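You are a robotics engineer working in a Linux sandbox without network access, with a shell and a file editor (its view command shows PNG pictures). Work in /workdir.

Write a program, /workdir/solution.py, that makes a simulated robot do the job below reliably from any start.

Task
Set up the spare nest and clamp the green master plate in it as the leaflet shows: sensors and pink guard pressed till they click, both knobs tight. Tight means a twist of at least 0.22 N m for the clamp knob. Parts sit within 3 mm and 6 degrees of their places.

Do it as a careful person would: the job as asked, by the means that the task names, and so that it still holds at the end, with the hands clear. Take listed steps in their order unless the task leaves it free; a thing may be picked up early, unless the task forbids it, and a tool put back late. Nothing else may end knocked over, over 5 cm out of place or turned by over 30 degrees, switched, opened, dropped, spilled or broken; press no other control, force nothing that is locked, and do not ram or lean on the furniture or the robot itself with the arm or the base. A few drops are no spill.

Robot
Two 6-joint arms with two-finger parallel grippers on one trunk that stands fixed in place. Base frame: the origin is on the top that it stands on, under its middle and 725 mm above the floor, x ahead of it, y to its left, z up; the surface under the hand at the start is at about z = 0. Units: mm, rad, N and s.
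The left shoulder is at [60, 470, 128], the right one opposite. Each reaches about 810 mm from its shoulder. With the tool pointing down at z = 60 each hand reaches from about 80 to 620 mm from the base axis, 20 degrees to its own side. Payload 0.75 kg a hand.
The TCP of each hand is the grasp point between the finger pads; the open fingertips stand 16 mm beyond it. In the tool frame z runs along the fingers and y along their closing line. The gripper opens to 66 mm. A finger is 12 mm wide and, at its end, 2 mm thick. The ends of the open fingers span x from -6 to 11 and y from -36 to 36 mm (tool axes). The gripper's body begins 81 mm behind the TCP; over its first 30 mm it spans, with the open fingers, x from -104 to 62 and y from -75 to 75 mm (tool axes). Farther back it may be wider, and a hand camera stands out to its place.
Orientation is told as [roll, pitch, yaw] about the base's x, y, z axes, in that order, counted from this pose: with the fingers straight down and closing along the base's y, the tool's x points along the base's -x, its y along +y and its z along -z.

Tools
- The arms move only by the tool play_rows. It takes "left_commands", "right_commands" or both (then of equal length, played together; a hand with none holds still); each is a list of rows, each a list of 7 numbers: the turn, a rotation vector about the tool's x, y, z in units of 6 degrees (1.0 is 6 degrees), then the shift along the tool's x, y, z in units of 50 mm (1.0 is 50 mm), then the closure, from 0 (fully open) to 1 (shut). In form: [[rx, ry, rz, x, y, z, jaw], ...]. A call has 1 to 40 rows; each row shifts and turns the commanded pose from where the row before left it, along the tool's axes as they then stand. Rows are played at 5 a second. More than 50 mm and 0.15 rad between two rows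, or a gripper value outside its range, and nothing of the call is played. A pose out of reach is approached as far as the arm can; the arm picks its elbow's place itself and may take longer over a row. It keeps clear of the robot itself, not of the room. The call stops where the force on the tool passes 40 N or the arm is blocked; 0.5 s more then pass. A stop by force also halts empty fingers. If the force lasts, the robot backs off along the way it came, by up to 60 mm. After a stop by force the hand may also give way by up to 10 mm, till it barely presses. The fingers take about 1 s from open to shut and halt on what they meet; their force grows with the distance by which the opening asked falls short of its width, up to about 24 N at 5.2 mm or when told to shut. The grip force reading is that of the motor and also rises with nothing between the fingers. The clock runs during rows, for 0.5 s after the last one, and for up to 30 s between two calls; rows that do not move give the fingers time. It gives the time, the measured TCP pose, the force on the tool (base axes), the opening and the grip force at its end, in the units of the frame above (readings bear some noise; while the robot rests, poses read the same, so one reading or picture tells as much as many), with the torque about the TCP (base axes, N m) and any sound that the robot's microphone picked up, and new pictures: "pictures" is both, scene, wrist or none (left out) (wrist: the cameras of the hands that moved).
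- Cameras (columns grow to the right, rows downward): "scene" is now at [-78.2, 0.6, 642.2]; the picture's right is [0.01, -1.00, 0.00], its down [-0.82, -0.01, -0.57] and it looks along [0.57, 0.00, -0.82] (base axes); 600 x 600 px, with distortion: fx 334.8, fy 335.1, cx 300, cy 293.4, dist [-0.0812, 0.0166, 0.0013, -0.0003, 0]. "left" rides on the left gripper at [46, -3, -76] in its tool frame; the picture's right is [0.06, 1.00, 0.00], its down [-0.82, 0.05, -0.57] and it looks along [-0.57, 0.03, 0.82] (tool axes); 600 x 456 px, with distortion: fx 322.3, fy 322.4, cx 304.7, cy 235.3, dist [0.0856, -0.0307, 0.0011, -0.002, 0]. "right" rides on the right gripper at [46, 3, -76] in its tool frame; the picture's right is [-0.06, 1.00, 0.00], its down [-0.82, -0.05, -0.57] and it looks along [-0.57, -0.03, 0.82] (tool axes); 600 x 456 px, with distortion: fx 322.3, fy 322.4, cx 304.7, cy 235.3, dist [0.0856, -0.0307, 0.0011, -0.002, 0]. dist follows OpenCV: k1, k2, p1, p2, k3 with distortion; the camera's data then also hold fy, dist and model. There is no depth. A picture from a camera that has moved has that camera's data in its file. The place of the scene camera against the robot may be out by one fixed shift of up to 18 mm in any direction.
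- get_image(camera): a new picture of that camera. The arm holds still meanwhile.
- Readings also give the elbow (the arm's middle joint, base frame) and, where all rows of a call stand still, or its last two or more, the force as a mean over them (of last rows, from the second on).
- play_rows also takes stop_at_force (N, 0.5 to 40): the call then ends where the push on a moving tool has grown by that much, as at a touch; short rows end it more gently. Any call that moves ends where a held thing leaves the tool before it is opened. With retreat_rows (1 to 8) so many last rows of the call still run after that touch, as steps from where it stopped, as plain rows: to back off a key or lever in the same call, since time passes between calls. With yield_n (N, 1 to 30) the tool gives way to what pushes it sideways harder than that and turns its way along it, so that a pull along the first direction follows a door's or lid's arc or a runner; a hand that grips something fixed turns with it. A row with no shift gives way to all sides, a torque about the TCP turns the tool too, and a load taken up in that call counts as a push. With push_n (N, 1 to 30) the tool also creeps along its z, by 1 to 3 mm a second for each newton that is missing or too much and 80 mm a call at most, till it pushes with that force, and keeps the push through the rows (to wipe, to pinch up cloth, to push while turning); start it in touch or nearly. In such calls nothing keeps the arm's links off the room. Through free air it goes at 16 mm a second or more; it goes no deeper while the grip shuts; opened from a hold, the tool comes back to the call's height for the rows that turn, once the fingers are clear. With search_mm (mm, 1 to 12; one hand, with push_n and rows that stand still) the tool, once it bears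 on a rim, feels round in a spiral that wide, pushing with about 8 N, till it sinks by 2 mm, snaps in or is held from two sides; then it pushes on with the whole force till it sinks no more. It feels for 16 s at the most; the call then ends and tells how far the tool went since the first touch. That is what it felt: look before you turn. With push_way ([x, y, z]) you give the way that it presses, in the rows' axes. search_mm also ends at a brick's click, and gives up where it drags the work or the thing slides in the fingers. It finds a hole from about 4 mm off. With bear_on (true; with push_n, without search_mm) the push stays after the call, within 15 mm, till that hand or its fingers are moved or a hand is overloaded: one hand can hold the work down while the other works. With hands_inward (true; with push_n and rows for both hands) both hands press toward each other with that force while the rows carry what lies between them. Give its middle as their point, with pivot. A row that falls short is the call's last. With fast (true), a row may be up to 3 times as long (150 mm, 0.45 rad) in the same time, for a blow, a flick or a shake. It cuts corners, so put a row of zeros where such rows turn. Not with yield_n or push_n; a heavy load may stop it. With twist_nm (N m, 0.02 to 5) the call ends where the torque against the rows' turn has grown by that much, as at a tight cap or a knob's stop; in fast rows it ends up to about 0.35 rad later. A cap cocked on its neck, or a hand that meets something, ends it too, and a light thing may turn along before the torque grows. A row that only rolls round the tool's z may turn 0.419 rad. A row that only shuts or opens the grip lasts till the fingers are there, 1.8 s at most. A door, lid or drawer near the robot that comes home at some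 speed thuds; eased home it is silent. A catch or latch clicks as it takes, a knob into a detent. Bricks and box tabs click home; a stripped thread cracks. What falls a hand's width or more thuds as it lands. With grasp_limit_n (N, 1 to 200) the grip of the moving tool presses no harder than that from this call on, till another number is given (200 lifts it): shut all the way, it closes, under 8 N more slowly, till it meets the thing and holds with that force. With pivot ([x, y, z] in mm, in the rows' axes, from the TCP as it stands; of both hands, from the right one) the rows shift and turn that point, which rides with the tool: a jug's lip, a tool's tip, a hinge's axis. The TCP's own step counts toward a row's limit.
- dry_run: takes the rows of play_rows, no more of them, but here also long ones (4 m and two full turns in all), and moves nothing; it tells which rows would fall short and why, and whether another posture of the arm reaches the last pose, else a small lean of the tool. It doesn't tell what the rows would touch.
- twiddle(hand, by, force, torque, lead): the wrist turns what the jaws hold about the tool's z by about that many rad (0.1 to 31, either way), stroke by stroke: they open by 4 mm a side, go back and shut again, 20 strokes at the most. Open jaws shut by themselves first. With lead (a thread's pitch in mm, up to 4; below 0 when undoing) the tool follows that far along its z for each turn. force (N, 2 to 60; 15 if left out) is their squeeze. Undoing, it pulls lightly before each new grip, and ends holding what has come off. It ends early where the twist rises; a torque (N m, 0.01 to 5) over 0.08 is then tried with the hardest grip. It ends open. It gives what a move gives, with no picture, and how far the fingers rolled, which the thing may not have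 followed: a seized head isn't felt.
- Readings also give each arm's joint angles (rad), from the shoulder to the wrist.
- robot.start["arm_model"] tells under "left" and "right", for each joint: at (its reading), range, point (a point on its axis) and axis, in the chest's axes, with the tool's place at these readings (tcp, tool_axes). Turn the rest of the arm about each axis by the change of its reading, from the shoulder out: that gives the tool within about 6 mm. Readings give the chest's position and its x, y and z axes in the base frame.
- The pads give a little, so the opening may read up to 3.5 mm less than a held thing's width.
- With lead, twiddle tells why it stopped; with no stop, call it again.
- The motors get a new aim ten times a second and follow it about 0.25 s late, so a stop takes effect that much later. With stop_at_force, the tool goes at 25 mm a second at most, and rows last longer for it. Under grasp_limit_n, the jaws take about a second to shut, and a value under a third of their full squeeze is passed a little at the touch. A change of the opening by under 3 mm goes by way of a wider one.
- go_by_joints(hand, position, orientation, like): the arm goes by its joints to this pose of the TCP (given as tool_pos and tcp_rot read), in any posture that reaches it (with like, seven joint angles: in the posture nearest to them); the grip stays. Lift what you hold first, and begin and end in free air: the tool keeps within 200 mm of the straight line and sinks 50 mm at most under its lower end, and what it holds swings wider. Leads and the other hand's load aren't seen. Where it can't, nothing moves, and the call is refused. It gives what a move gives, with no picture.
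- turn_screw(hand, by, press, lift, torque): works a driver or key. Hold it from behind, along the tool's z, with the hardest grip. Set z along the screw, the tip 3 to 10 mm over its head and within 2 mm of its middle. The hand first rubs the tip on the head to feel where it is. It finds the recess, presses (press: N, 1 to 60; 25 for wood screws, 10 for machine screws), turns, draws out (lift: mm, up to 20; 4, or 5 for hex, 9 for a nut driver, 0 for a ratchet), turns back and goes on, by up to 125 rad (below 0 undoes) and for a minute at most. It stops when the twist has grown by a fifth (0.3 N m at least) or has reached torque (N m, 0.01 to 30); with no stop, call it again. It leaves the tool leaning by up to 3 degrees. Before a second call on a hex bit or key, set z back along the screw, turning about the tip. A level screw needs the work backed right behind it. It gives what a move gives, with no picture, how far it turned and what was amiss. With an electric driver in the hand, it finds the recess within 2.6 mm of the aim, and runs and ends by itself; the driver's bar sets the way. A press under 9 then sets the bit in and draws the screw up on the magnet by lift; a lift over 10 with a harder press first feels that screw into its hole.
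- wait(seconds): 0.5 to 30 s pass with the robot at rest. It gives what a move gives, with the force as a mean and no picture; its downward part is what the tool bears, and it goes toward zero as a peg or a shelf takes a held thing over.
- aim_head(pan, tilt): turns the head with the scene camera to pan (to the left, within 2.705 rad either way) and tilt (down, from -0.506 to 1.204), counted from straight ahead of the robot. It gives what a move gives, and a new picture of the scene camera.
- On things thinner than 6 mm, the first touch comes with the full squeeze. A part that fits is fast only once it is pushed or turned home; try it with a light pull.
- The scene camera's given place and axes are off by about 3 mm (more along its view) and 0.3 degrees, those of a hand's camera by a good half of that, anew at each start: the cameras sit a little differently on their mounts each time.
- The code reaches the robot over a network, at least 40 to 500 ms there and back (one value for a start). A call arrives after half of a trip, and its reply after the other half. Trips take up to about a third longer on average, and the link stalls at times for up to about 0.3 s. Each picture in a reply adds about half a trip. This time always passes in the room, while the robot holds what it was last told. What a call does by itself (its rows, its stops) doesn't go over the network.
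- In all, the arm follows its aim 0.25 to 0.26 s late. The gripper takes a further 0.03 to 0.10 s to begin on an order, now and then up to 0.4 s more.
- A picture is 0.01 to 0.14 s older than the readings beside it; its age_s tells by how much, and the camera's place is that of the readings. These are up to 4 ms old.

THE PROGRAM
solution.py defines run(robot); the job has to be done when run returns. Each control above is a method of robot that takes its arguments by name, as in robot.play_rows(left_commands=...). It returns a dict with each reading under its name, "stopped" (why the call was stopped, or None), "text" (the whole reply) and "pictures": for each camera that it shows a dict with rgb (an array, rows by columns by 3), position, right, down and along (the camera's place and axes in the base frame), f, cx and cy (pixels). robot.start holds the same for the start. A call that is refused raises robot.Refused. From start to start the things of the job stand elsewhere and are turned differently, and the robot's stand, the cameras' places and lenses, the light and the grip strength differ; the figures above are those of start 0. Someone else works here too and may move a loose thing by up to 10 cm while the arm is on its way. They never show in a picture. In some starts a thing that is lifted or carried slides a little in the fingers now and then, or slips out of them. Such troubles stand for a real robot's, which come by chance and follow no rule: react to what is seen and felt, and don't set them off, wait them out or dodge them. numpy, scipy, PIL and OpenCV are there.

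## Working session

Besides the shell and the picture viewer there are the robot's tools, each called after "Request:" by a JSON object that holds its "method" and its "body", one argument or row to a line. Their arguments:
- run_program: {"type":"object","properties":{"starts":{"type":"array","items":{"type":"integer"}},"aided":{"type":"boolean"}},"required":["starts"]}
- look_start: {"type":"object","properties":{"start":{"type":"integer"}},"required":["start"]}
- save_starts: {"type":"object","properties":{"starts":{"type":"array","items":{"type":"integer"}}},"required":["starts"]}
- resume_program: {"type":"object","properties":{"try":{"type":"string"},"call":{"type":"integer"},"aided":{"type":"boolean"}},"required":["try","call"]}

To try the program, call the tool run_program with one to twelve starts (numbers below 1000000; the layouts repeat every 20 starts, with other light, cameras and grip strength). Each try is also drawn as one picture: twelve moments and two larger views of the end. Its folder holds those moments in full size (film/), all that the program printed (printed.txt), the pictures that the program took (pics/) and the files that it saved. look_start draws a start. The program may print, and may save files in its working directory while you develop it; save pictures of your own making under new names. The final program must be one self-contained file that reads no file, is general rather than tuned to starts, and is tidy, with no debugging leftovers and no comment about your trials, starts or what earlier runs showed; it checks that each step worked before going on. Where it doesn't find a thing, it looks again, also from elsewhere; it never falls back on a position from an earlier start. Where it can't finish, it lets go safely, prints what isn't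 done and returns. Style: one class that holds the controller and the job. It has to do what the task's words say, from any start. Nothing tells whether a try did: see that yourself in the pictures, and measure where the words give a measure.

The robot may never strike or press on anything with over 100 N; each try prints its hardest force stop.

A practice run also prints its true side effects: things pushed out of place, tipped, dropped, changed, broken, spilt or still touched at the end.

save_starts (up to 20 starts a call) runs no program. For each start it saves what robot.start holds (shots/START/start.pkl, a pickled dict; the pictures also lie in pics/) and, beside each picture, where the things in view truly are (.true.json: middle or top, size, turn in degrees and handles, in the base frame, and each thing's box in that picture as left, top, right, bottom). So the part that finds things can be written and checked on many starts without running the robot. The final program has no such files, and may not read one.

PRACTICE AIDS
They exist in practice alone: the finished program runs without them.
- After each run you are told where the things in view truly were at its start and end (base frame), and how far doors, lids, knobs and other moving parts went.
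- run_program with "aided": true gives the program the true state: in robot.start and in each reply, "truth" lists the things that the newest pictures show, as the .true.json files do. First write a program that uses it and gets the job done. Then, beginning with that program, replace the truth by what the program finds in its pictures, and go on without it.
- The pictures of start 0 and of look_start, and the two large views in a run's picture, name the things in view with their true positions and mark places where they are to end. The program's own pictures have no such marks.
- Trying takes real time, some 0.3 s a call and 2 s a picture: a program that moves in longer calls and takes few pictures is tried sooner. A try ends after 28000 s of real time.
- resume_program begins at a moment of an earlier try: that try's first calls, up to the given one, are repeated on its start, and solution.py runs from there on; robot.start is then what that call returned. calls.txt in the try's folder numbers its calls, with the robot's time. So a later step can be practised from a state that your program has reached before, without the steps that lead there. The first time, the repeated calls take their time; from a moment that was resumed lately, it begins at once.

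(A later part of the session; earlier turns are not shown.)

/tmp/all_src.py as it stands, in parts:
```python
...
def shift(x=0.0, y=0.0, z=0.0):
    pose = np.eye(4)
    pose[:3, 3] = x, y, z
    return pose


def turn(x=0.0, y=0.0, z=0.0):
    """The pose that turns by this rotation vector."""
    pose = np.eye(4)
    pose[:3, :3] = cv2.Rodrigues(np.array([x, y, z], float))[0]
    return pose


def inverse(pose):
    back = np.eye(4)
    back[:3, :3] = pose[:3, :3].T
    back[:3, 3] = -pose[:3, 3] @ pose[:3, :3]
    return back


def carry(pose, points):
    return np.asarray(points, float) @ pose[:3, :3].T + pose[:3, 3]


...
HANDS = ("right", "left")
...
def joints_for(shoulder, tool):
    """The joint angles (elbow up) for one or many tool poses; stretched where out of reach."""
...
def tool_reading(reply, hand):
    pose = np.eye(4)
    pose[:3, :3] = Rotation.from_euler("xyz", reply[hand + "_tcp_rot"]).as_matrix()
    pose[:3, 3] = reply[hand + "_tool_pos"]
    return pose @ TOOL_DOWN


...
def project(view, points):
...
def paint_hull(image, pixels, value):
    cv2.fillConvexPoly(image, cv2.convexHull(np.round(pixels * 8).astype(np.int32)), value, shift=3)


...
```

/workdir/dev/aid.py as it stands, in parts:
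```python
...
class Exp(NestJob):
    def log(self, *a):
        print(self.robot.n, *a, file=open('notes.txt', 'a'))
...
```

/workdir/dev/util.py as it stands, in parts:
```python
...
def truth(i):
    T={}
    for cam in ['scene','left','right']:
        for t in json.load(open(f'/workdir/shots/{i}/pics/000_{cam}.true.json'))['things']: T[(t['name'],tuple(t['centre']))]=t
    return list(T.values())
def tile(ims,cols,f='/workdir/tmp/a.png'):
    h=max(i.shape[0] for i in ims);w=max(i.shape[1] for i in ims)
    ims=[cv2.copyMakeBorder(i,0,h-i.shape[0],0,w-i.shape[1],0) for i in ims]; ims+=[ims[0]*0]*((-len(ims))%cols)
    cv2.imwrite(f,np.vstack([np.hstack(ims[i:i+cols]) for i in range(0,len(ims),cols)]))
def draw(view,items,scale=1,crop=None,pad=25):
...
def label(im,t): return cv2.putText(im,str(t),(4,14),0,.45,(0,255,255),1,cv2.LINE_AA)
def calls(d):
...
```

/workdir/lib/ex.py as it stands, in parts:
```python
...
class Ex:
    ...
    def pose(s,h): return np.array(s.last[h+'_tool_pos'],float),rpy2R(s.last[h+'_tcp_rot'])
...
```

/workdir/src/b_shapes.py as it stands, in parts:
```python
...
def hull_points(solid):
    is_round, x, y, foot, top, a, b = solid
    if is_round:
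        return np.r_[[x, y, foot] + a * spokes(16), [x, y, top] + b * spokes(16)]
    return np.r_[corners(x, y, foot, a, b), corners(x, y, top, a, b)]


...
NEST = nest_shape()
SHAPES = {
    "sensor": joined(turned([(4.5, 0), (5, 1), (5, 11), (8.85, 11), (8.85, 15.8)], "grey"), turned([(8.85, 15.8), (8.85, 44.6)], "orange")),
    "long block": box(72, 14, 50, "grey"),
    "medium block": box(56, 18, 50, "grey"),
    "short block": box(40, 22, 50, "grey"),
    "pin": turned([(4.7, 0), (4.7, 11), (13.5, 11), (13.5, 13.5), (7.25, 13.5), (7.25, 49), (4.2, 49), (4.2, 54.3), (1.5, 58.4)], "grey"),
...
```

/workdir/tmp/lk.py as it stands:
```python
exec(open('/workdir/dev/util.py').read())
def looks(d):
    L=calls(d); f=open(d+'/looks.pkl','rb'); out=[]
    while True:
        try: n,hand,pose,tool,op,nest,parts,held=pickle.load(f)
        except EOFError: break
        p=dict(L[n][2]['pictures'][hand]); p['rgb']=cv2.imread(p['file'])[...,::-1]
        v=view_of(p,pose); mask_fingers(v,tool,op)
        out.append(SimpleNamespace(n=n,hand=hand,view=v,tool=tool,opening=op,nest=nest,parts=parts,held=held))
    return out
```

Request:
{"method": "run_program", "body": {
  "starts": [1,4,5,7,10,13,15,17,19,2]
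}}

```text
start 1: the program ran to its end; ended at 124 s after 61 calls; force stops 0; side effects: none; picture: runs/018_start1/film.png
truly, at the start (base frame, mm): nest pin middle [313.0, -371.0, 29.0], turned -57.0 degrees; nest pin middle [195.0, -16.0, 29.0], turned 170.0 degrees; nest pin middle [534.0, -414.0, 29.0], turned 61.0 degrees; guide post middle [533.0, -311.0, 41.0], turned -90.0 degrees; guide post middle [533.0, -369.0, 41.0], turned -90.0 degrees; long rest block middle [651.0, -225.0, 25.0], turned -179.0 degrees; medium rest block middle [353.0, -244.0, 25.0], turned -101.0 degrees; short rest block middle [70.0, -243.0, 25.0], turned -64.0 degrees; clamp pillar middle [100.0, -314.0, 22.0], turned -25.0 degrees; clamp finger middle [338.0, -488.0, 5.0], turned 149.0 degrees; brass collar middle [405.0, -196.0, 5.0], turned -94.0 degrees; clamp pillar middle [632.0, -283.0, 22.0], turned -52.0 degrees; clamp finger middle [158.0, -219.0, 5.0], turned 76.0 degrees; brass collar middle [218.0, -336.0, 5.0], turned -39.0 degrees; green master plate middle [366.0, 380.0, 48.0], turned -90.0 degrees; orange sensor middle [451.0, -143.0, 16.0], turned 177.0 degrees
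truly, at the end (base frame, mm): nest pin middle [313.0, -371.0, 29.0], turned -57.0 degrees; nest pin middle [195.0, -16.0, 29.0], turned 170.0 degrees; nest pin middle [534.0, -414.0, 29.0], turned 61.0 degrees; guide post middle [533.0, -311.0, 41.0], turned -90.0 degrees; guide post middle [533.0, -369.0, 41.0], turned -90.0 degrees; long rest block middle [651.0, -225.0, 25.0], turned -179.0 degrees; medium rest block middle [353.0, -244.0, 25.0], turned -101.0 degrees; short rest block middle [70.0, -243.0, 25.0], turned -64.0 degrees; clamp pillar middle [100.0, -314.0, 22.0], turned -25.0 degrees; clamp finger middle [338.0, -488.0, 5.0], turned 149.0 degrees; brass collar middle [405.0, -196.0, 5.0], turned -94.0 degrees; clamp pillar middle [632.0, -283.0, 22.0], turned -52.0 degrees; clamp finger middle [158.0, -219.0, 5.0], turned 76.0 degrees; brass collar middle [218.0, -336.0, 5.0], turned -39.0 degrees; green master plate middle [366.0, 380.0, 48.0], turned -90.0 degrees; orange sensor middle [451.0, -143.0, 16.0], turned 177.0 degrees

start 4: the program ran to its end; ended at 127 s after 63 calls; force stops 0; side effects: none; picture: runs/018_start4/film.png
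truly, at the start (base frame, mm): nest pin middle [335.0, -355.0, 29.0], turned -105.0 degrees; nest pin middle [532.0, -246.0, 34.0], turned 106.0 degrees; nest pin middle [267.0, -237.0, 29.0], turned 75.0 degrees; guide post middle [533.0, -361.0, 41.0], turned -90.0 degrees; guide post middle [533.0, -419.0, 41.0], turned -90.0 degrees; long rest block middle [332.0, -272.0, 25.0], turned 96.0 degrees; medium rest block middle [442.0, -503.0, 25.0], turned -17.0 degrees; short rest block middle [655.0, -340.0, 25.0], turned 78.0 degrees; clamp pillar middle [406.0, -407.0, 22.0], turned 176.0 degrees; clamp finger middle [619.0, -530.0, 5.0], turned -178.0 degrees; brass collar middle [291.0, -437.0, 5.0], turned 46.0 degrees; clamp pillar middle [251.0, -514.0, 22.0], turned 147.0 degrees; clamp finger middle [127.0, -127.0, 5.0], turned 45.0 degrees; brass collar middle [267.0, -346.0, 5.0], turned -46.0 degrees; green master plate middle [366.0, 330.0, 48.0], turned -90.0 degrees; orange sensor middle [667.0, -234.0, 23.0], turned -63.0 degrees
truly, at the end (base frame, mm): nest pin middle [335.0, -355.0, 29.0], turned -105.0 degrees; nest pin middle [532.0, -246.0, 34.0], turned 106.0 degrees; nest pin middle [267.0, -237.0, 29.0], turned 75.0 degrees; guide post middle [533.0, -361.0, 41.0], turned -90.0 degrees; guide post middle [533.0, -419.0, 41.0], turned -90.0 degrees; long rest block middle [332.0, -272.0, 25.0], turned 96.0 degrees; medium rest block middle [442.0, -503.0, 25.0], turned -17.0 degrees; short rest block middle [655.0, -340.0, 25.0], turned 78.0 degrees; clamp pillar middle [406.0, -407.0, 22.0], turned 176.0 degrees; clamp finger middle [619.0, -530.0, 5.0], turned -178.0 degrees; brass collar middle [291.0, -437.0, 5.0], turned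 46.0 degrees; clamp pillar middle [251.0, -514.0, 22.0], turned 147.0 degrees; clamp finger middle [127.0, -127.0, 5.0], turned 45.0 degrees; brass collar middle [267.0, -346.0, 5.0], turned -46.0 degrees; green master plate middle [366.0, 330.0, 48.0], turned -90.0 degrees; orange sensor middle [667.0, -234.0, 23.0], turned -63.0 degrees

start 5: the program ran to its end; ended at 129 s after 63 calls; force stops 0; side effects: none; picture: runs/018_start5/film.png
truly, at the start (base frame, mm): nest pin middle [296.0, -204.0, 29.0], turned 116.0 degrees; nest pin middle [639.0, -292.0, 29.0], turned 36.0 degrees; nest pin middle [315.0, -381.0, 29.0], turned -16.0 degrees; guide post middle [533.0, -311.0, 41.0], turned -90.0 degrees; guide post middle [533.0, -369.0, 41.0], turned -90.0 degrees; long rest block middle [356.0, -264.0, 25.0], turned 22.0 degrees; medium rest block middle [636.0, -199.0, 25.0], turned -162.0 degrees; short rest block middle [223.0, -185.0, 25.0], turned -103.0 degrees; clamp pillar middle [195.0, -91.0, 22.0], turned -47.0 degrees; clamp finger middle [408.0, -468.0, 5.0], turned -45.0 degrees; brass collar middle [417.0, -325.0, 5.0], turned 171.0 degrees; clamp pillar middle [192.0, 113.0, 22.0], turned -84.0 degrees; clamp finger middle [175.0, 13.0, 5.0], turned 69.0 degrees; brass collar middle [246.0, -280.0, 5.0], turned -60.0 degrees; green master plate middle [366.0, 380.0, 48.0], turned -90.0 degrees; orange sensor middle [693.0, -316.0, 23.0], turned -24.0 degrees
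truly, at the end (base frame, mm): nest pin middle [296.0, -204.0, 29.0], turned 116.0 degrees; nest pin middle [639.0, -292.0, 29.0], turned 36.0 degrees; nest pin middle [315.0, -381.0, 29.0], turned -16.0 degrees; guide post middle [533.0, -311.0, 41.0], turned -90.0 degrees; guide post middle [533.0, -369.0, 41.0], turned -90.0 degrees; long rest block middle [356.0, -264.0, 25.0], turned 22.0 degrees; medium rest block middle [636.0, -199.0, 25.0], turned -162.0 degrees; short rest block middle [223.0, -185.0, 25.0], turned -103.0 degrees; clamp pillar middle [195.0, -91.0, 22.0], turned -47.0 degrees; clamp finger middle [408.0, -468.0, 5.0], turned -45.0 degrees; brass collar middle [417.0, -325.0, 5.0], turned 171.0 degrees; clamp pillar middle [192.0, 113.0, 22.0], turned -84.0 degrees; clamp finger middle [175.0, 13.0, 5.0], turned 69.0 degrees; brass collar middle [246.0, -280.0, 5.0], turned -60.0 degrees; green master plate middle [366.0, 380.0, 48.0], turned -90.0 degrees; orange sensor middle [693.0, -316.0, 23.0], turned -24.0 degrees

start 7: the program ran to its end; ended at 128 s after 63 calls; force stops 0; side effects: none; picture: runs/018_start7/film.png
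truly, at the start (base frame, mm): nest pin middle [220.0, -175.0, 29.0], turned 68.0 degrees; nest pin middle [393.0, -355.0, 10.0], turned 97.0 degrees; nest pin middle [410.0, -162.0, 29.0], turned -23.0 degrees; guide post middle [533.0, -311.0, 41.0], turned -90.0 degrees; guide post middle [533.0, -369.0, 41.0], turned -90.0 degrees; long rest block middle [181.0, -65.0, 25.0], turned -52.0 degrees; medium rest block middle [678.0, -339.0, 25.0], turned -2.0 degrees; short rest block middle [303.0, -501.0, 25.0], turned 61.0 degrees; clamp pillar middle [268.0, -417.0, 22.0], turned -90.0 degrees; clamp finger middle [548.0, -446.0, 5.0], turned -40.0 degrees; brass collar middle [230.0, -339.0, 5.0], turned -112.0 degrees; clamp pillar middle [181.0, 149.0, 22.0], turned -46.0 degrees; clamp finger middle [291.0, -217.0, 5.0], turned 29.0 degrees; brass collar middle [150.0, -248.0, 5.0], turned 60.0 degrees; green master plate middle [366.0, 380.0, 48.0], turned -90.0 degrees; orange sensor middle [512.0, -138.0, 23.0], turned 54.0 degrees
truly, at the end (base frame, mm): nest pin middle [220.0, -175.0, 29.0], turned 68.0 degrees; nest pin middle [393.0, -355.0, 10.0], turned 97.0 degrees; nest pin middle [410.0, -162.0, 29.0], turned -23.0 degrees; guide post middle [533.0, -311.0, 41.0], turned -90.0 degrees; guide post middle [533.0, -369.0, 41.0], turned -90.0 degrees; long rest block middle [181.0, -65.0, 25.0], turned -52.0 degrees; medium rest block middle [678.0, -339.0, 25.0], turned -2.0 degrees; short rest block middle [303.0, -501.0, 25.0], turned 61.0 degrees; clamp pillar middle [268.0, -417.0, 22.0], turned -90.0 degrees; clamp finger middle [548.0, -446.0, 5.0], turned -40.0 degrees; brass collar middle [230.0, -339.0, 5.0], turned -112.0 degrees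; clamp pillar middle [181.0, 149.0, 22.0], turned -46.0 degrees; clamp finger middle [291.0, -217.0, 5.0], turned 29.0 degrees; brass collar middle [150.0, -248.0, 5.0], turned 60.0 degrees; green master plate middle [366.0, 380.0, 48.0], turned -90.0 degrees; orange sensor middle [512.0, -138.0, 23.0], turned 54.0 degrees

start 10: the program ran to its end; ended at 133 s after 61 calls; force stops 0; side effects: none; picture: runs/018_start10/film.png
truly, at the start (base frame, mm): nest pin middle [580.0, -246.0, 29.0], turned -30.0 degrees; nest pin middle [429.0, -214.0, 29.0], turned 30.0 degrees; nest pin middle [315.0, -218.0, 29.0], turned -28.0 degrees; guide post middle [533.0, -311.0, 41.0], turned -90.0 degrees; guide post middle [533.0, -369.0, 41.0], turned -90.0 degrees; long rest block middle [667.0, -354.0, 25.0], turned -93.0 degrees; medium rest block middle [253.0, -404.0, 25.0], turned -58.0 degrees; short rest block middle [189.0, -227.0, 25.0], turned 59.0 degrees; clamp pillar middle [341.0, -329.0, 22.0], turned -105.0 degrees; clamp finger middle [218.0, -58.0, 5.0], turned -83.0 degrees; brass collar middle [614.0, -444.0, 5.0], turned -87.0 degrees; clamp pillar middle [388.0, -445.0, 22.0], turned 146.0 degrees; clamp finger middle [192.0, -310.0, 5.0], turned -113.0 degrees; brass collar middle [249.0, -325.0, 5.0], turned 92.0 degrees; green master plate middle [366.0, 380.0, 48.0], turned -90.0 degrees; orange sensor middle [660.0, -179.0, 23.0], turned -12.0 degrees
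truly, at the end (base frame, mm): nest pin middle [580.0, -246.0, 29.0], turned -30.0 degrees; nest pin middle [429.0, -214.0, 29.0], turned 30.0 degrees; nest pin middle [315.0, -218.0, 29.0], turned -28.0 degrees; guide post middle [533.0, -311.0, 41.0], turned -90.0 degrees; guide post middle [533.0, -369.0, 41.0], turned -90.0 degrees; long rest block middle [667.0, -354.0, 25.0], turned -93.0 degrees; medium rest block middle [253.0, -404.0, 25.0], turned -58.0 degrees; short rest block middle [189.0, -227.0, 25.0], turned 59.0 degrees; clamp pillar middle [341.0, -329.0, 22.0], turned -105.0 degrees; clamp finger middle [218.0, -58.0, 5.0], turned -83.0 degrees; brass collar middle [614.0, -444.0, 5.0], turned -87.0 degrees; clamp pillar middle [388.0, -445.0, 22.0], turned 146.0 degrees; clamp finger middle [192.0, -310.0, 5.0], turned -113.0 degrees; brass collar middle [249.0, -325.0, 5.0], turned 92.0 degrees; green master plate middle [366.0, 380.0, 48.0], turned -90.0 degrees; orange sensor middle [660.0, -179.0, 23.0], turned -12.0 degrees

start 13: the program ran to its end; ended at 139 s after 63 calls; force stops 0; side effects: none; picture: runs/018_start13/film.png
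truly, at the start (base frame, mm): nest pin middle [492.0, 112.0, 34.0], turned -29.0 degrees; nest pin middle [521.0, -131.0, 21.0], turned 6.0 degrees; nest pin middle [206.0, -93.0, 29.0], turned -39.0 degrees; guide post middle [533.0, -311.0, 41.0], turned -90.0 degrees; guide post middle [533.0, -369.0, 41.0], turned -90.0 degrees; long rest block middle [103.0, -337.0, 25.0], turned 84.0 degrees; medium rest block middle [132.0, -2.0, 25.0], turned 104.0 degrees; short rest block middle [86.0, -241.0, 25.0], turned 38.0 degrees; clamp pillar middle [172.0, 112.0, 22.0], turned 172.0 degrees; clamp finger middle [354.0, -265.0, 5.0], turned 122.0 degrees; brass collar middle [202.0, -400.0, 5.0], turned 165.0 degrees; clamp pillar middle [164.0, -264.0, 22.0], turned 44.0 degrees; clamp finger middle [254.0, -295.0, 5.0], turned 175.0 degrees; brass collar middle [541.0, -445.0, 5.0], turned 79.0 degrees; green master plate middle [366.0, 380.0, 48.0], turned -90.0 degrees; orange sensor middle [700.0, -209.0, 23.0], turned -126.0 degrees
truly, at the end (base frame, mm): nest pin middle [492.0, 112.0, 34.0], turned -29.0 degrees; nest pin middle [521.0, -131.0, 21.0], turned 6.0 degrees; nest pin middle [206.0, -93.0, 29.0], turned -39.0 degrees; guide post middle [533.0, -311.0, 41.0], turned -90.0 degrees; guide post middle [533.0, -369.0, 41.0], turned -90.0 degrees; long rest block middle [103.0, -337.0, 25.0], turned 84.0 degrees; medium rest block middle [132.0, -2.0, 25.0], turned 104.0 degrees; short rest block middle [86.0, -241.0, 25.0], turned 38.0 degrees; clamp pillar middle [172.0, 112.0, 22.0], turned 172.0 degrees; clamp finger middle [354.0, -265.0, 5.0], turned 122.0 degrees; brass collar middle [202.0, -400.0, 5.0], turned 165.0 degrees; clamp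 pillar middle [164.0, -264.0, 22.0], turned 44.0 degrees; clamp finger middle [254.0, -295.0, 5.0], turned 175.0 degrees; brass collar middle [541.0, -445.0, 5.0], turned 79.0 degrees; green master plate middle [366.0, 380.0, 48.0], turned -90.0 degrees; orange sensor middle [700.0, -209.0, 23.0], turned -126.0 degrees

start 15: the program ran to its end; ended at 124 s after 63 calls; force stops 0; side effects: none; picture: runs/018_start15/film.png
truly, at the start (base frame, mm): nest pin middle [210.0, 51.0, 10.0], turned -133.0 degrees; nest pin middle [629.0, -444.0, 29.0], turned 178.0 degrees; nest pin middle [652.0, -398.0, 29.0], turned -96.0 degrees; guide post middle [533.0, -311.0, 41.0], turned -90.0 degrees; guide post middle [533.0, -369.0, 41.0], turned -90.0 degrees; long rest block middle [303.0, -256.0, 25.0], turned -2.0 degrees; medium rest block middle [210.0, -353.0, 25.0], turned -163.0 degrees; short rest block middle [404.0, -208.0, 25.0], turned -77.0 degrees; clamp pillar middle [182.0, -244.0, 22.0], turned 91.0 degrees; clamp finger middle [602.0, -251.0, 5.0], turned -160.0 degrees; brass collar middle [283.0, -375.0, 5.0], turned -10.0 degrees; clamp pillar middle [37.0, -273.0, 22.0], turned -93.0 degrees; clamp finger middle [148.0, 55.0, 5.0], turned 95.0 degrees; brass collar middle [119.0, -362.0, 5.0], turned 63.0 degrees; green master plate middle [366.0, 380.0, 48.0], turned -90.0 degrees; orange sensor middle [331.0, -499.0, 23.0], turned -152.0 degrees
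truly, at the end (base frame, mm): nest pin middle [210.0, 51.0, 10.0], turned -133.0 degrees; nest pin middle [629.0, -444.0, 29.0], turned 178.0 degrees; nest pin middle [652.0, -398.0, 29.0], turned -96.0 degrees; guide post middle [533.0, -311.0, 41.0], turned -90.0 degrees; guide post middle [533.0, -369.0, 41.0], turned -90.0 degrees; long rest block middle [303.0, -256.0, 25.0], turned -2.0 degrees; medium rest block middle [210.0, -353.0, 25.0], turned -163.0 degrees; short rest block middle [404.0, -208.0, 25.0], turned -77.0 degrees; clamp pillar middle [182.0, -244.0, 22.0], turned 91.0 degrees; clamp finger middle [602.0, -251.0, 5.0], turned -160.0 degrees; brass collar middle [283.0, -375.0, 5.0], turned -10.0 degrees; clamp pillar middle [37.0, -273.0, 22.0], turned -93.0 degrees; clamp finger middle [148.0, 55.0, 5.0], turned 95.0 degrees; brass collar middle [119.0, -362.0, 5.0], turned 63.0 degrees; green master plate middle [366.0, 380.0, 48.0], turned -90.0 degrees; orange sensor middle [331.0, -499.0, 23.0], turned -152.0 degrees

start 17: the program ran to its end; ended at 135 s after 62 calls; force stops 0; side effects: none; picture: runs/018_start17/film.png
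truly, at the start (base frame, mm): nest pin middle [602.0, -332.0, 10.0], turned 130.0 degrees; nest pin middle [236.0, -196.0, 29.0], turned -73.0 degrees; nest pin middle [388.0, -265.0, 29.0], turned -64.0 degrees; guide post middle [533.0, -311.0, 41.0], turned -90.0 degrees; guide post middle [533.0, -369.0, 41.0], turned -90.0 degrees; long rest block middle [587.0, -432.0, 25.0], turned 89.0 degrees; medium rest block middle [224.0, 2.0, 25.0], turned -138.0 degrees; short rest block middle [86.0, -276.0, 25.0], turned 15.0 degrees; clamp pillar middle [640.0, -236.0, 22.0], turned 0.0 degrees; clamp finger middle [370.0, -321.0, 5.0], turned 14.0 degrees; brass collar middle [197.0, -249.0, 5.0], turned -172.0 degrees; clamp pillar middle [319.0, -485.0, 22.0], turned -19.0 degrees; clamp finger middle [125.0, -45.0, 5.0], turned -153.0 degrees; brass collar middle [252.0, -362.0, 5.0], turned 61.0 degrees; green master plate middle [366.0, 380.0, 48.0], turned -90.0 degrees; orange sensor middle [302.0, -427.0, 23.0], turned 131.0 degrees
truly, at the end (base frame, mm): nest pin middle [602.0, -332.0, 10.0], turned 130.0 degrees; nest pin middle [236.0, -196.0, 29.0], turned -73.0 degrees; nest pin middle [388.0, -265.0, 29.0], turned -64.0 degrees; guide post middle [533.0, -311.0, 41.0], turned -90.0 degrees; guide post middle [533.0, -369.0, 41.0], turned -90.0 degrees; long rest block middle [587.0, -432.0, 25.0], turned 89.0 degrees; medium rest block middle [224.0, 2.0, 25.0], turned -138.0 degrees; short rest block middle [86.0, -276.0, 25.0], turned 15.0 degrees; clamp pillar middle [640.0, -236.0, 22.0], turned 0.0 degrees; clamp finger middle [370.0, -321.0, 5.0], turned 14.0 degrees; brass collar middle [197.0, -249.0, 5.0], turned -172.0 degrees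; clamp pillar middle [319.0, -485.0, 22.0], turned -19.0 degrees; clamp finger middle [125.0, -45.0, 5.0], turned -153.0 degrees; brass collar middle [252.0, -362.0, 5.0], turned 61.0 degrees; green master plate middle [366.0, 380.0, 48.0], turned -90.0 degrees; orange sensor middle [302.0, -427.0, 23.0], turned 131.0 degrees

start 19: the program ran to its end; ended at 135 s after 63 calls; force stops 0; side effects: none; picture: runs/018_start19/film.png
truly, at the start (base frame, mm): nest pin middle [245.0, -276.0, 29.0], turned 62.0 degrees; nest pin middle [475.0, -253.0, 34.0], turned -90.0 degrees; nest pin middle [368.0, -486.0, 29.0], turned -47.0 degrees; guide post middle [533.0, -311.0, 41.0], turned -90.0 degrees; guide post middle [533.0, -369.0, 41.0], turned -90.0 degrees; long rest block middle [391.0, -253.0, 25.0], turned 5.0 degrees; medium rest block middle [633.0, -239.0, 25.0], turned 153.0 degrees; short rest block middle [414.0, -183.0, 25.0], turned -35.0 degrees; clamp pillar middle [165.0, -76.0, 22.0], turned 80.0 degrees; clamp finger middle [358.0, -388.0, 5.0], turned 124.0 degrees; brass collar middle [508.0, -143.0, 5.0], turned -144.0 degrees; clamp pillar middle [221.0, -140.0, 22.0], turned -91.0 degrees; clamp finger middle [306.0, -191.0, 5.0], turned -104.0 degrees; brass collar middle [355.0, -154.0, 5.0], turned -8.0 degrees; green master plate middle [366.0, 380.0, 48.0], turned -90.0 degrees; orange sensor middle [470.0, -467.0, 23.0], turned -173.0 degrees
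truly, at the end (base frame, mm): nest pin middle [245.0, -276.0, 29.0], turned 62.0 degrees; nest pin middle [475.0, -253.0, 34.0], turned -90.0 degrees; nest pin middle [368.0, -486.0, 29.0], turned -47.0 degrees; guide post middle [533.0, -311.0, 41.0], turned -90.0 degrees; guide post middle [533.0, -369.0, 41.0], turned -90.0 degrees; long rest block middle [391.0, -253.0, 25.0], turned 5.0 degrees; medium rest block middle [633.0, -239.0, 25.0], turned 153.0 degrees; short rest block middle [414.0, -183.0, 25.0], turned -35.0 degrees; clamp pillar middle [165.0, -76.0, 22.0], turned 80.0 degrees; clamp finger middle [358.0, -388.0, 5.0], turned 124.0 degrees; brass collar middle [508.0, -143.0, 5.0], turned -144.0 degrees; clamp pillar middle [221.0, -140.0, 22.0], turned -91.0 degrees; clamp finger middle [306.0, -191.0, 5.0], turned -104.0 degrees; brass collar middle [355.0, -154.0, 5.0], turned -8.0 degrees; green master plate middle [366.0, 380.0, 48.0], turned -90.0 degrees; orange sensor middle [470.0, -467.0, 23.0], turned -173.0 degrees

start 2: the program ran to its end; ended at 122 s after 63 calls; force stops 0; side effects: none; picture: runs/018_start2/film.png
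truly, at the start (base frame, mm): nest pin middle [171.0, -102.0, 29.0], turned -37.0 degrees; nest pin middle [413.0, -491.0, 29.0], turned 135.0 degrees; nest pin middle [414.0, -433.0, 29.0], turned 119.0 degrees; guide post middle [533.0, -311.0, 41.0], turned -90.0 degrees; guide post middle [533.0, -369.0, 41.0], turned -90.0 degrees; long rest block middle [319.0, -234.0, 25.0], turned 134.0 degrees; medium rest block middle [371.0, -338.0, 25.0], turned -21.0 degrees; short rest block middle [213.0, -182.0, 25.0], turned -165.0 degrees; clamp pillar middle [165.0, -12.0, 22.0], turned -147.0 degrees; clamp finger middle [244.0, -270.0, 5.0], turned -93.0 degrees; brass collar middle [323.0, -396.0, 5.0], turned 119.0 degrees; clamp pillar middle [263.0, -364.0, 22.0], turned 120.0 degrees; clamp finger middle [79.0, -205.0, 5.0], turned -9.0 degrees; brass collar middle [601.0, -422.0, 5.0], turned 21.0 degrees; green master plate middle [366.0, 380.0, 48.0], turned -90.0 degrees; orange sensor middle [361.0, -157.0, 23.0], turned 54.0 degrees
truly, at the end (base frame, mm): nest pin middle [171.0, -102.0, 29.0], turned -37.0 degrees; nest pin middle [413.0, -491.0, 29.0], turned 135.0 degrees; nest pin middle [414.0, -433.0, 29.0], turned 119.0 degrees; guide post middle [533.0, -311.0, 41.0], turned -90.0 degrees; guide post middle [533.0, -369.0, 41.0], turned -90.0 degrees; long rest block middle [319.0, -234.0, 25.0], turned 134.0 degrees; medium rest block middle [371.0, -338.0, 25.0], turned -21.0 degrees; short rest block middle [213.0, -182.0, 25.0], turned -165.0 degrees; clamp pillar middle [165.0, -12.0, 22.0], turned -147.0 degrees; clamp finger middle [244.0, -270.0, 5.0], turned -93.0 degrees; brass collar middle [323.0, -396.0, 5.0], turned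 119.0 degrees; clamp pillar middle [263.0, -364.0, 22.0], turned 120.0 degrees; clamp finger middle [79.0, -205.0, 5.0], turned -9.0 degrees; brass collar middle [601.0, -422.0, 5.0], turned 21.0 degrees; green master plate middle [366.0, 380.0, 48.0], turned -90.0 degrees; orange sensor middle [361.0, -157.0, 23.0], turned 54.0 degrees
```

```bash
cd /workdir; cat > dev/sv.py <<'E'
exec(open('/workdir/tmp/lk.py').read())
NAMES = {'nest pin': 'pin', 'guide post': 'post', 'long rest block': 'long block', 'medium rest block': 'medium block', 'short rest block': 'short block',
         'clamp pillar': 'pillar', 'clamp finger': 'finger', 'brass collar': 'collar', 'orange sensor': 'sensor', 'clamp knob': 'knob','green master plate':'plate'}
LAY=[1,2,4,5,7,10,13,15,17,19]
def load(i):
    d=f'/workdir/runs/018_start{i}'; K=looks(d); S=pickle.load(open(d+'/state.pkl','rb')); L=calls(d)
    n0=max(n for n,(name,a,o) in enumerate(L) if name=='get_image' and a['camera']=='scene')
    p=dict(L[n0][2]['pictures']['scene']); p['rgb']=cv2.imread(p['file'])[...,::-1]
    nl=len(open(d+'/notes.txt').read().split('(280, -470)')[0].split('\n'))
    first=int([l for l in open(d+'/notes.txt') if '(280, -470)' in l][0].split()[0])
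    K=[k for k in K if k.n>first]
    for k in K: k.q={h:joints_for(S['arms'][h].shoulder,tool_reading(L[k.n-1][2],h)) for h in HANDS}
    off=S['nest'].pose[:3,3]-[400,0 if i==4 else 50,0]
    T=[(NAMES[t['name']],np.array(t['centre'])+off,t['yaw']) for t in truth(i) if t['name'] in NAMES]
    return SimpleNamespace(K=K,S=S,scene=p,T=T,off=off,L=L)
E
python - <<'E'
exec(open('/workdir/dev/sv.py').read())
D=load(13); ims=[]
for k in [D.K[i] for i in (0,3,6,7,9,10,12,13,15)]:
    im=draw(k.view,[(f.shape,f.pose) for f in D.S['furniture'] if f.kind in('base','pole')]+[(SHAPES[n],shift(c[0],c[1],0)@turn(z=np.radians(y))) for n,c,y in D.T if n not in('plate','post')]); ims.append(label(im,k.n))
tile(ims,3)
E
```

```text
(no output)
```

View /workdir/tmp/a.png

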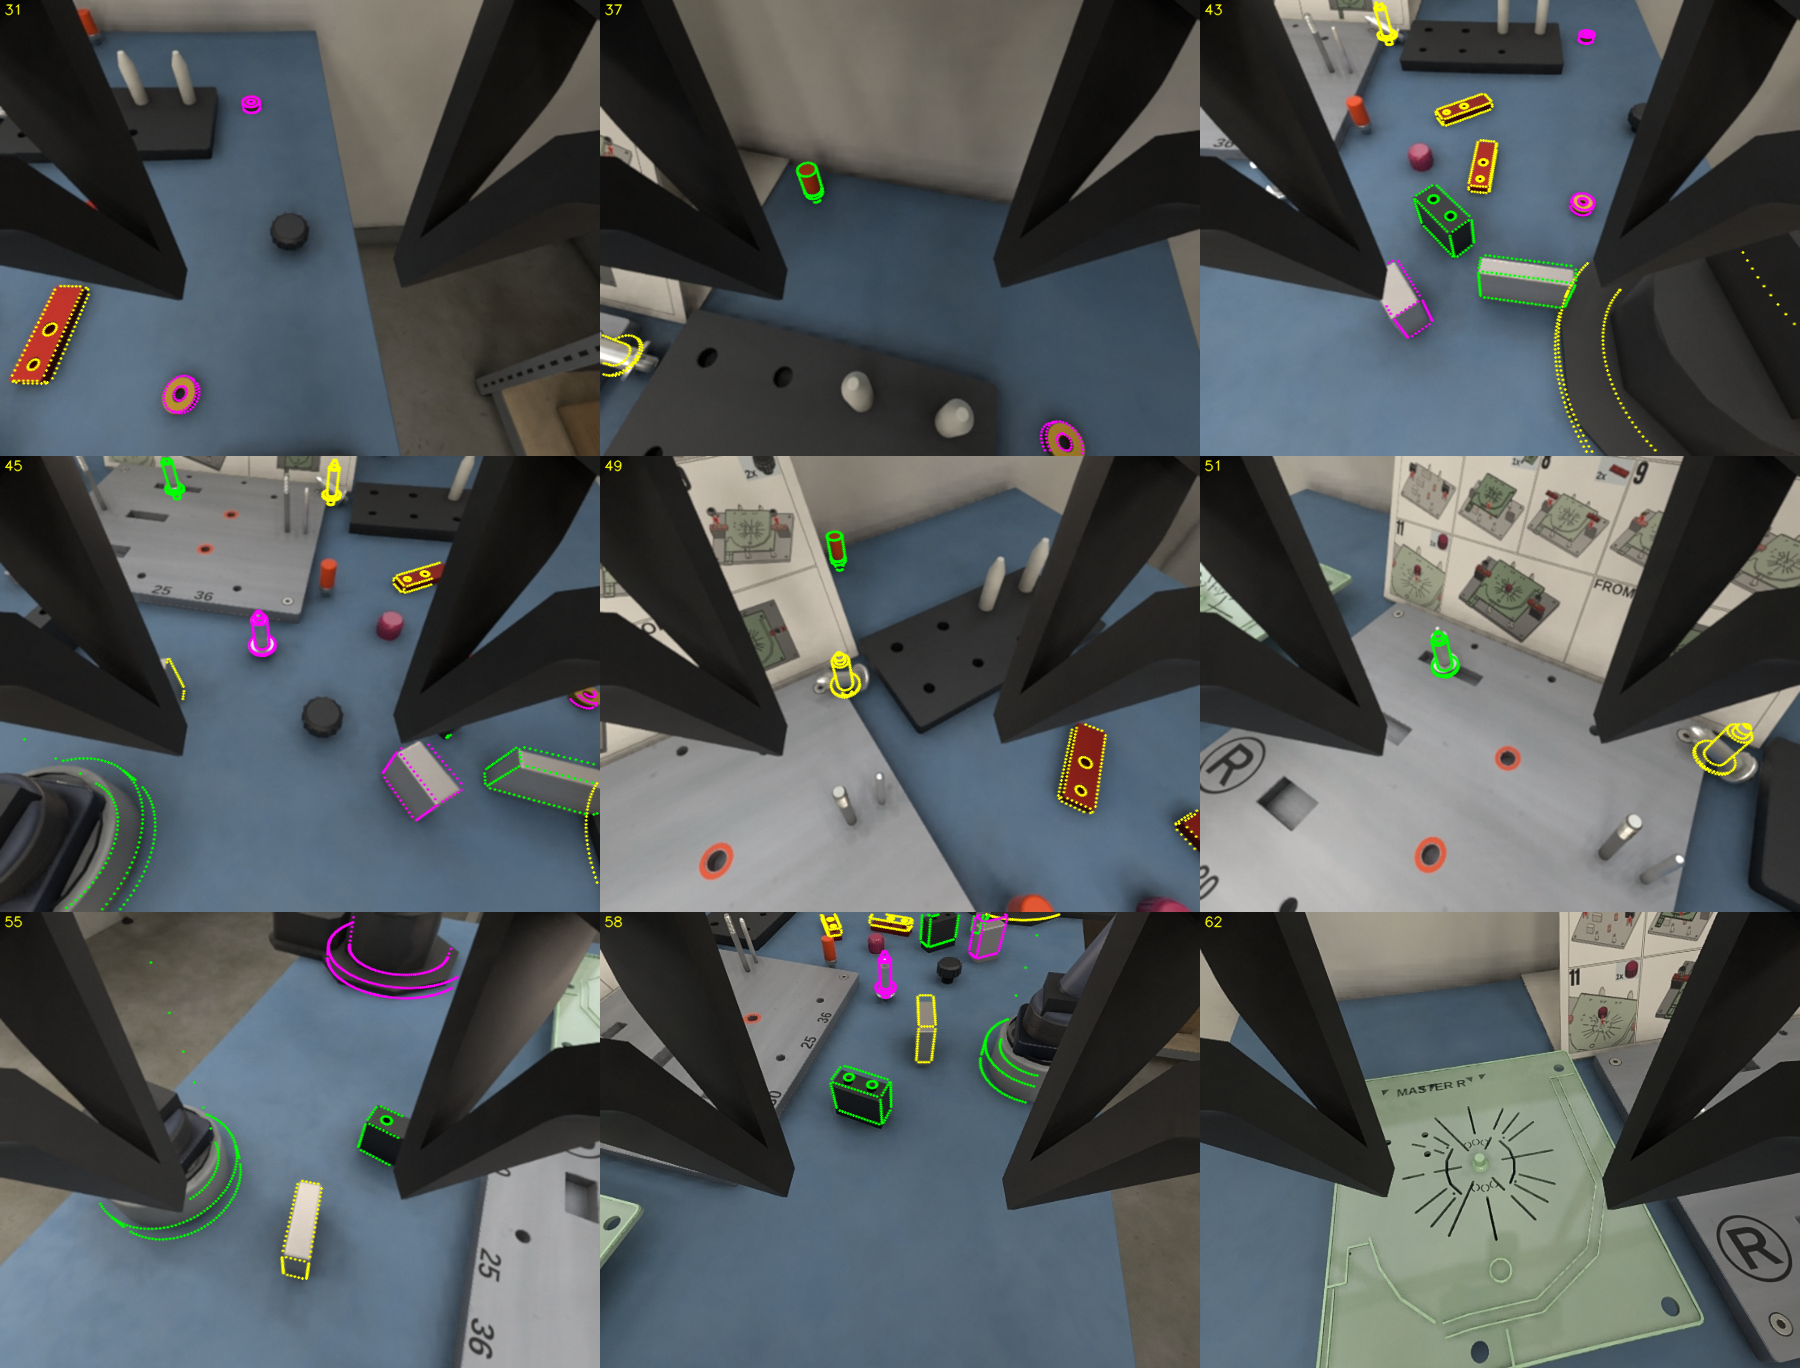

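```bash
cd /workdir; cat > tmp/col.py <<'E'
exec(open('/workdir/dev/sv.py').read())
P={}
for i in LAY:
    D=load(i)
    for k in D.K:
        v=k.view; lg=np.log(cv2.GaussianBlur(v.rgb,(0,0),0.8)+4)
        f=np.stack([lg[...,0]-lg[...,1],lg[...,2]-lg[...,1],lg.mean(-1)],-1)
        blue=(f[...,1]-f[...,0]>0.25)&(v.free>0); ref=np.median(f[blue],0); f-=ref
        if k is D.K[0] or k is D.K[-1]: print(i,k.hand,ref)
        P.setdefault('bench',[]).append(f[blue][::300]); P.setdefault('all',[]).append(f[v.free>0][::40])
        items=[(n,SHAPES[n],shift(c[0],c[1],c[2]-SHAPES[n].bounds[1][2]/2)@turn(z=np.radians(y))) for n,c,y in D.T if n!='plate' and (n not in('pin','sensor') or c[2]>22)]+[('nest',NEST,D.S['nest'].pose)]
        for n,s,p in items:
            m=np.zeros(v.free.shape,np.uint8)
            if (carry(inverse(v.pose),carry(p,s.hull))[:,2]<50).any(): continue
            for so in (s.solids[-1:] if n=='sensor' else s.solids): paint_hull(m,project(v,carry(p,hull_points(so))),1)
            m=cv2.erode(m,np.ones((5,5),np.uint8))*(v.free>0)
            P.setdefault(n,[]).append(f[m>0][::(200 if n=='nest' else 10)])
im=np.zeros((700,1500,3),'u1'); cols={'all':(70,70,70),'bench':(255,100,0),'nest':(150,150,0),'pin':(255,255,255),'long block':(0,255,0),'post':(255,255,0),'pillar':(200,0,200),'finger':(0,0,255),'collar':(0,220,220),'sensor':(0,130,255)}
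for n,c in cols.items():
    a=np.concatenate(P[n]); print(n,np.percentile(a,[5,50,95],axis=0).T.round(2).tolist())
    for x,y in ((100+a[:,0]*330,250-a[:,1]*270),(900+(a[:,0]-a[:,1])*200,300-a[:,2]*170)):
        im[np.clip(y,0,699).astype(int),np.clip(x,0,1499).astype(int)]=c
for t in np.arange(0,2.1,.5): cv2.putText(im,str(t),(int(100+t*330),20),0,.4,(255,255,255)); cv2.putText(im,str(t),(int(900+t*200),20),0,.4,(255,255,255))
for t in np.arange(-1.5,1.1,.5): cv2.putText(im,str(t),(2,int(250-t*270)),0,.4,(255,255,255)); cv2.putText(im,str(t),(820,int(300-t*170)),0,.4,(255,255,255))
cv2.imwrite('tmp/a.png',im)
E
python tmp/col.py
```

```text
1 right [-0.19  0.17  4.64]
1 left [-0.21  0.17  4.65]
2 right [-0.15  0.11  4.67]
2 left [-0.17  0.11  4.56]
4 right [-0.2   0.16  4.58]
4 left [-0.22  0.18  4.58]
5 right [-0.16  0.11  4.63]
5 left [-0.16  0.1   4.48]
7 right [-0.16  0.16  4.73]
7 left [-0.21  0.19  4.95]
10 right [-0.16  0.12  4.45]
10 left [-0.22  0.16  4.59]
13 right [-0.2   0.15  4.58]
13 left [-0.2   0.13  4.58]
15 right [-0.22  0.17  4.92]
15 left [-0.19  0.14  4.85]
17 right [-0.18  0.19  4.72]
17 left [-0.18  0.17  4.69]
19 right [-0.21  0.17  4.56]
19 left [-0.16  0.17  4.59]
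all [[-0.02, 0.09, 0.25], [-0.29, -0.06, 0.01], [-0.67, 0.03, 0.56]]
bench [[-0.03, -0.0, 0.03], [-0.02, 0.0, 0.02], [-0.37, -0.0, 0.16]]
nest [[0.18, 0.2, 0.22], [-0.17, -0.15, -0.12], [-0.23, 0.33, 0.68]]
pin [[0.02, 0.18, 0.22], [-0.2, -0.15, -0.01], [-0.25, 0.19, 0.86]]
long block [[0.12, 0.19, 0.25], [-0.22, -0.14, -0.07], [-0.48, -0.12, 0.68]]
post [[0.21, 0.23, 0.25], [-0.26, -0.24, -0.21], [-0.23, 0.27, 0.69]]
pillar [[0.04, 0.18, 0.22], [-0.18, -0.13, -0.01], [-1.74, -0.83, -0.33]]
finger [[0.86, 1.47, 1.63], [-0.4, -0.35, -0.05], [-1.56, -0.44, -0.17]]
collar [[0.2, 0.42, 0.52], [-1.44, -1.09, -0.31], [-1.33, -0.02, 0.37]]
sensor [[0.83, 1.17, 1.31], [-1.05, -0.7, -0.28], [-0.88, -0.46, 0.12]]
```

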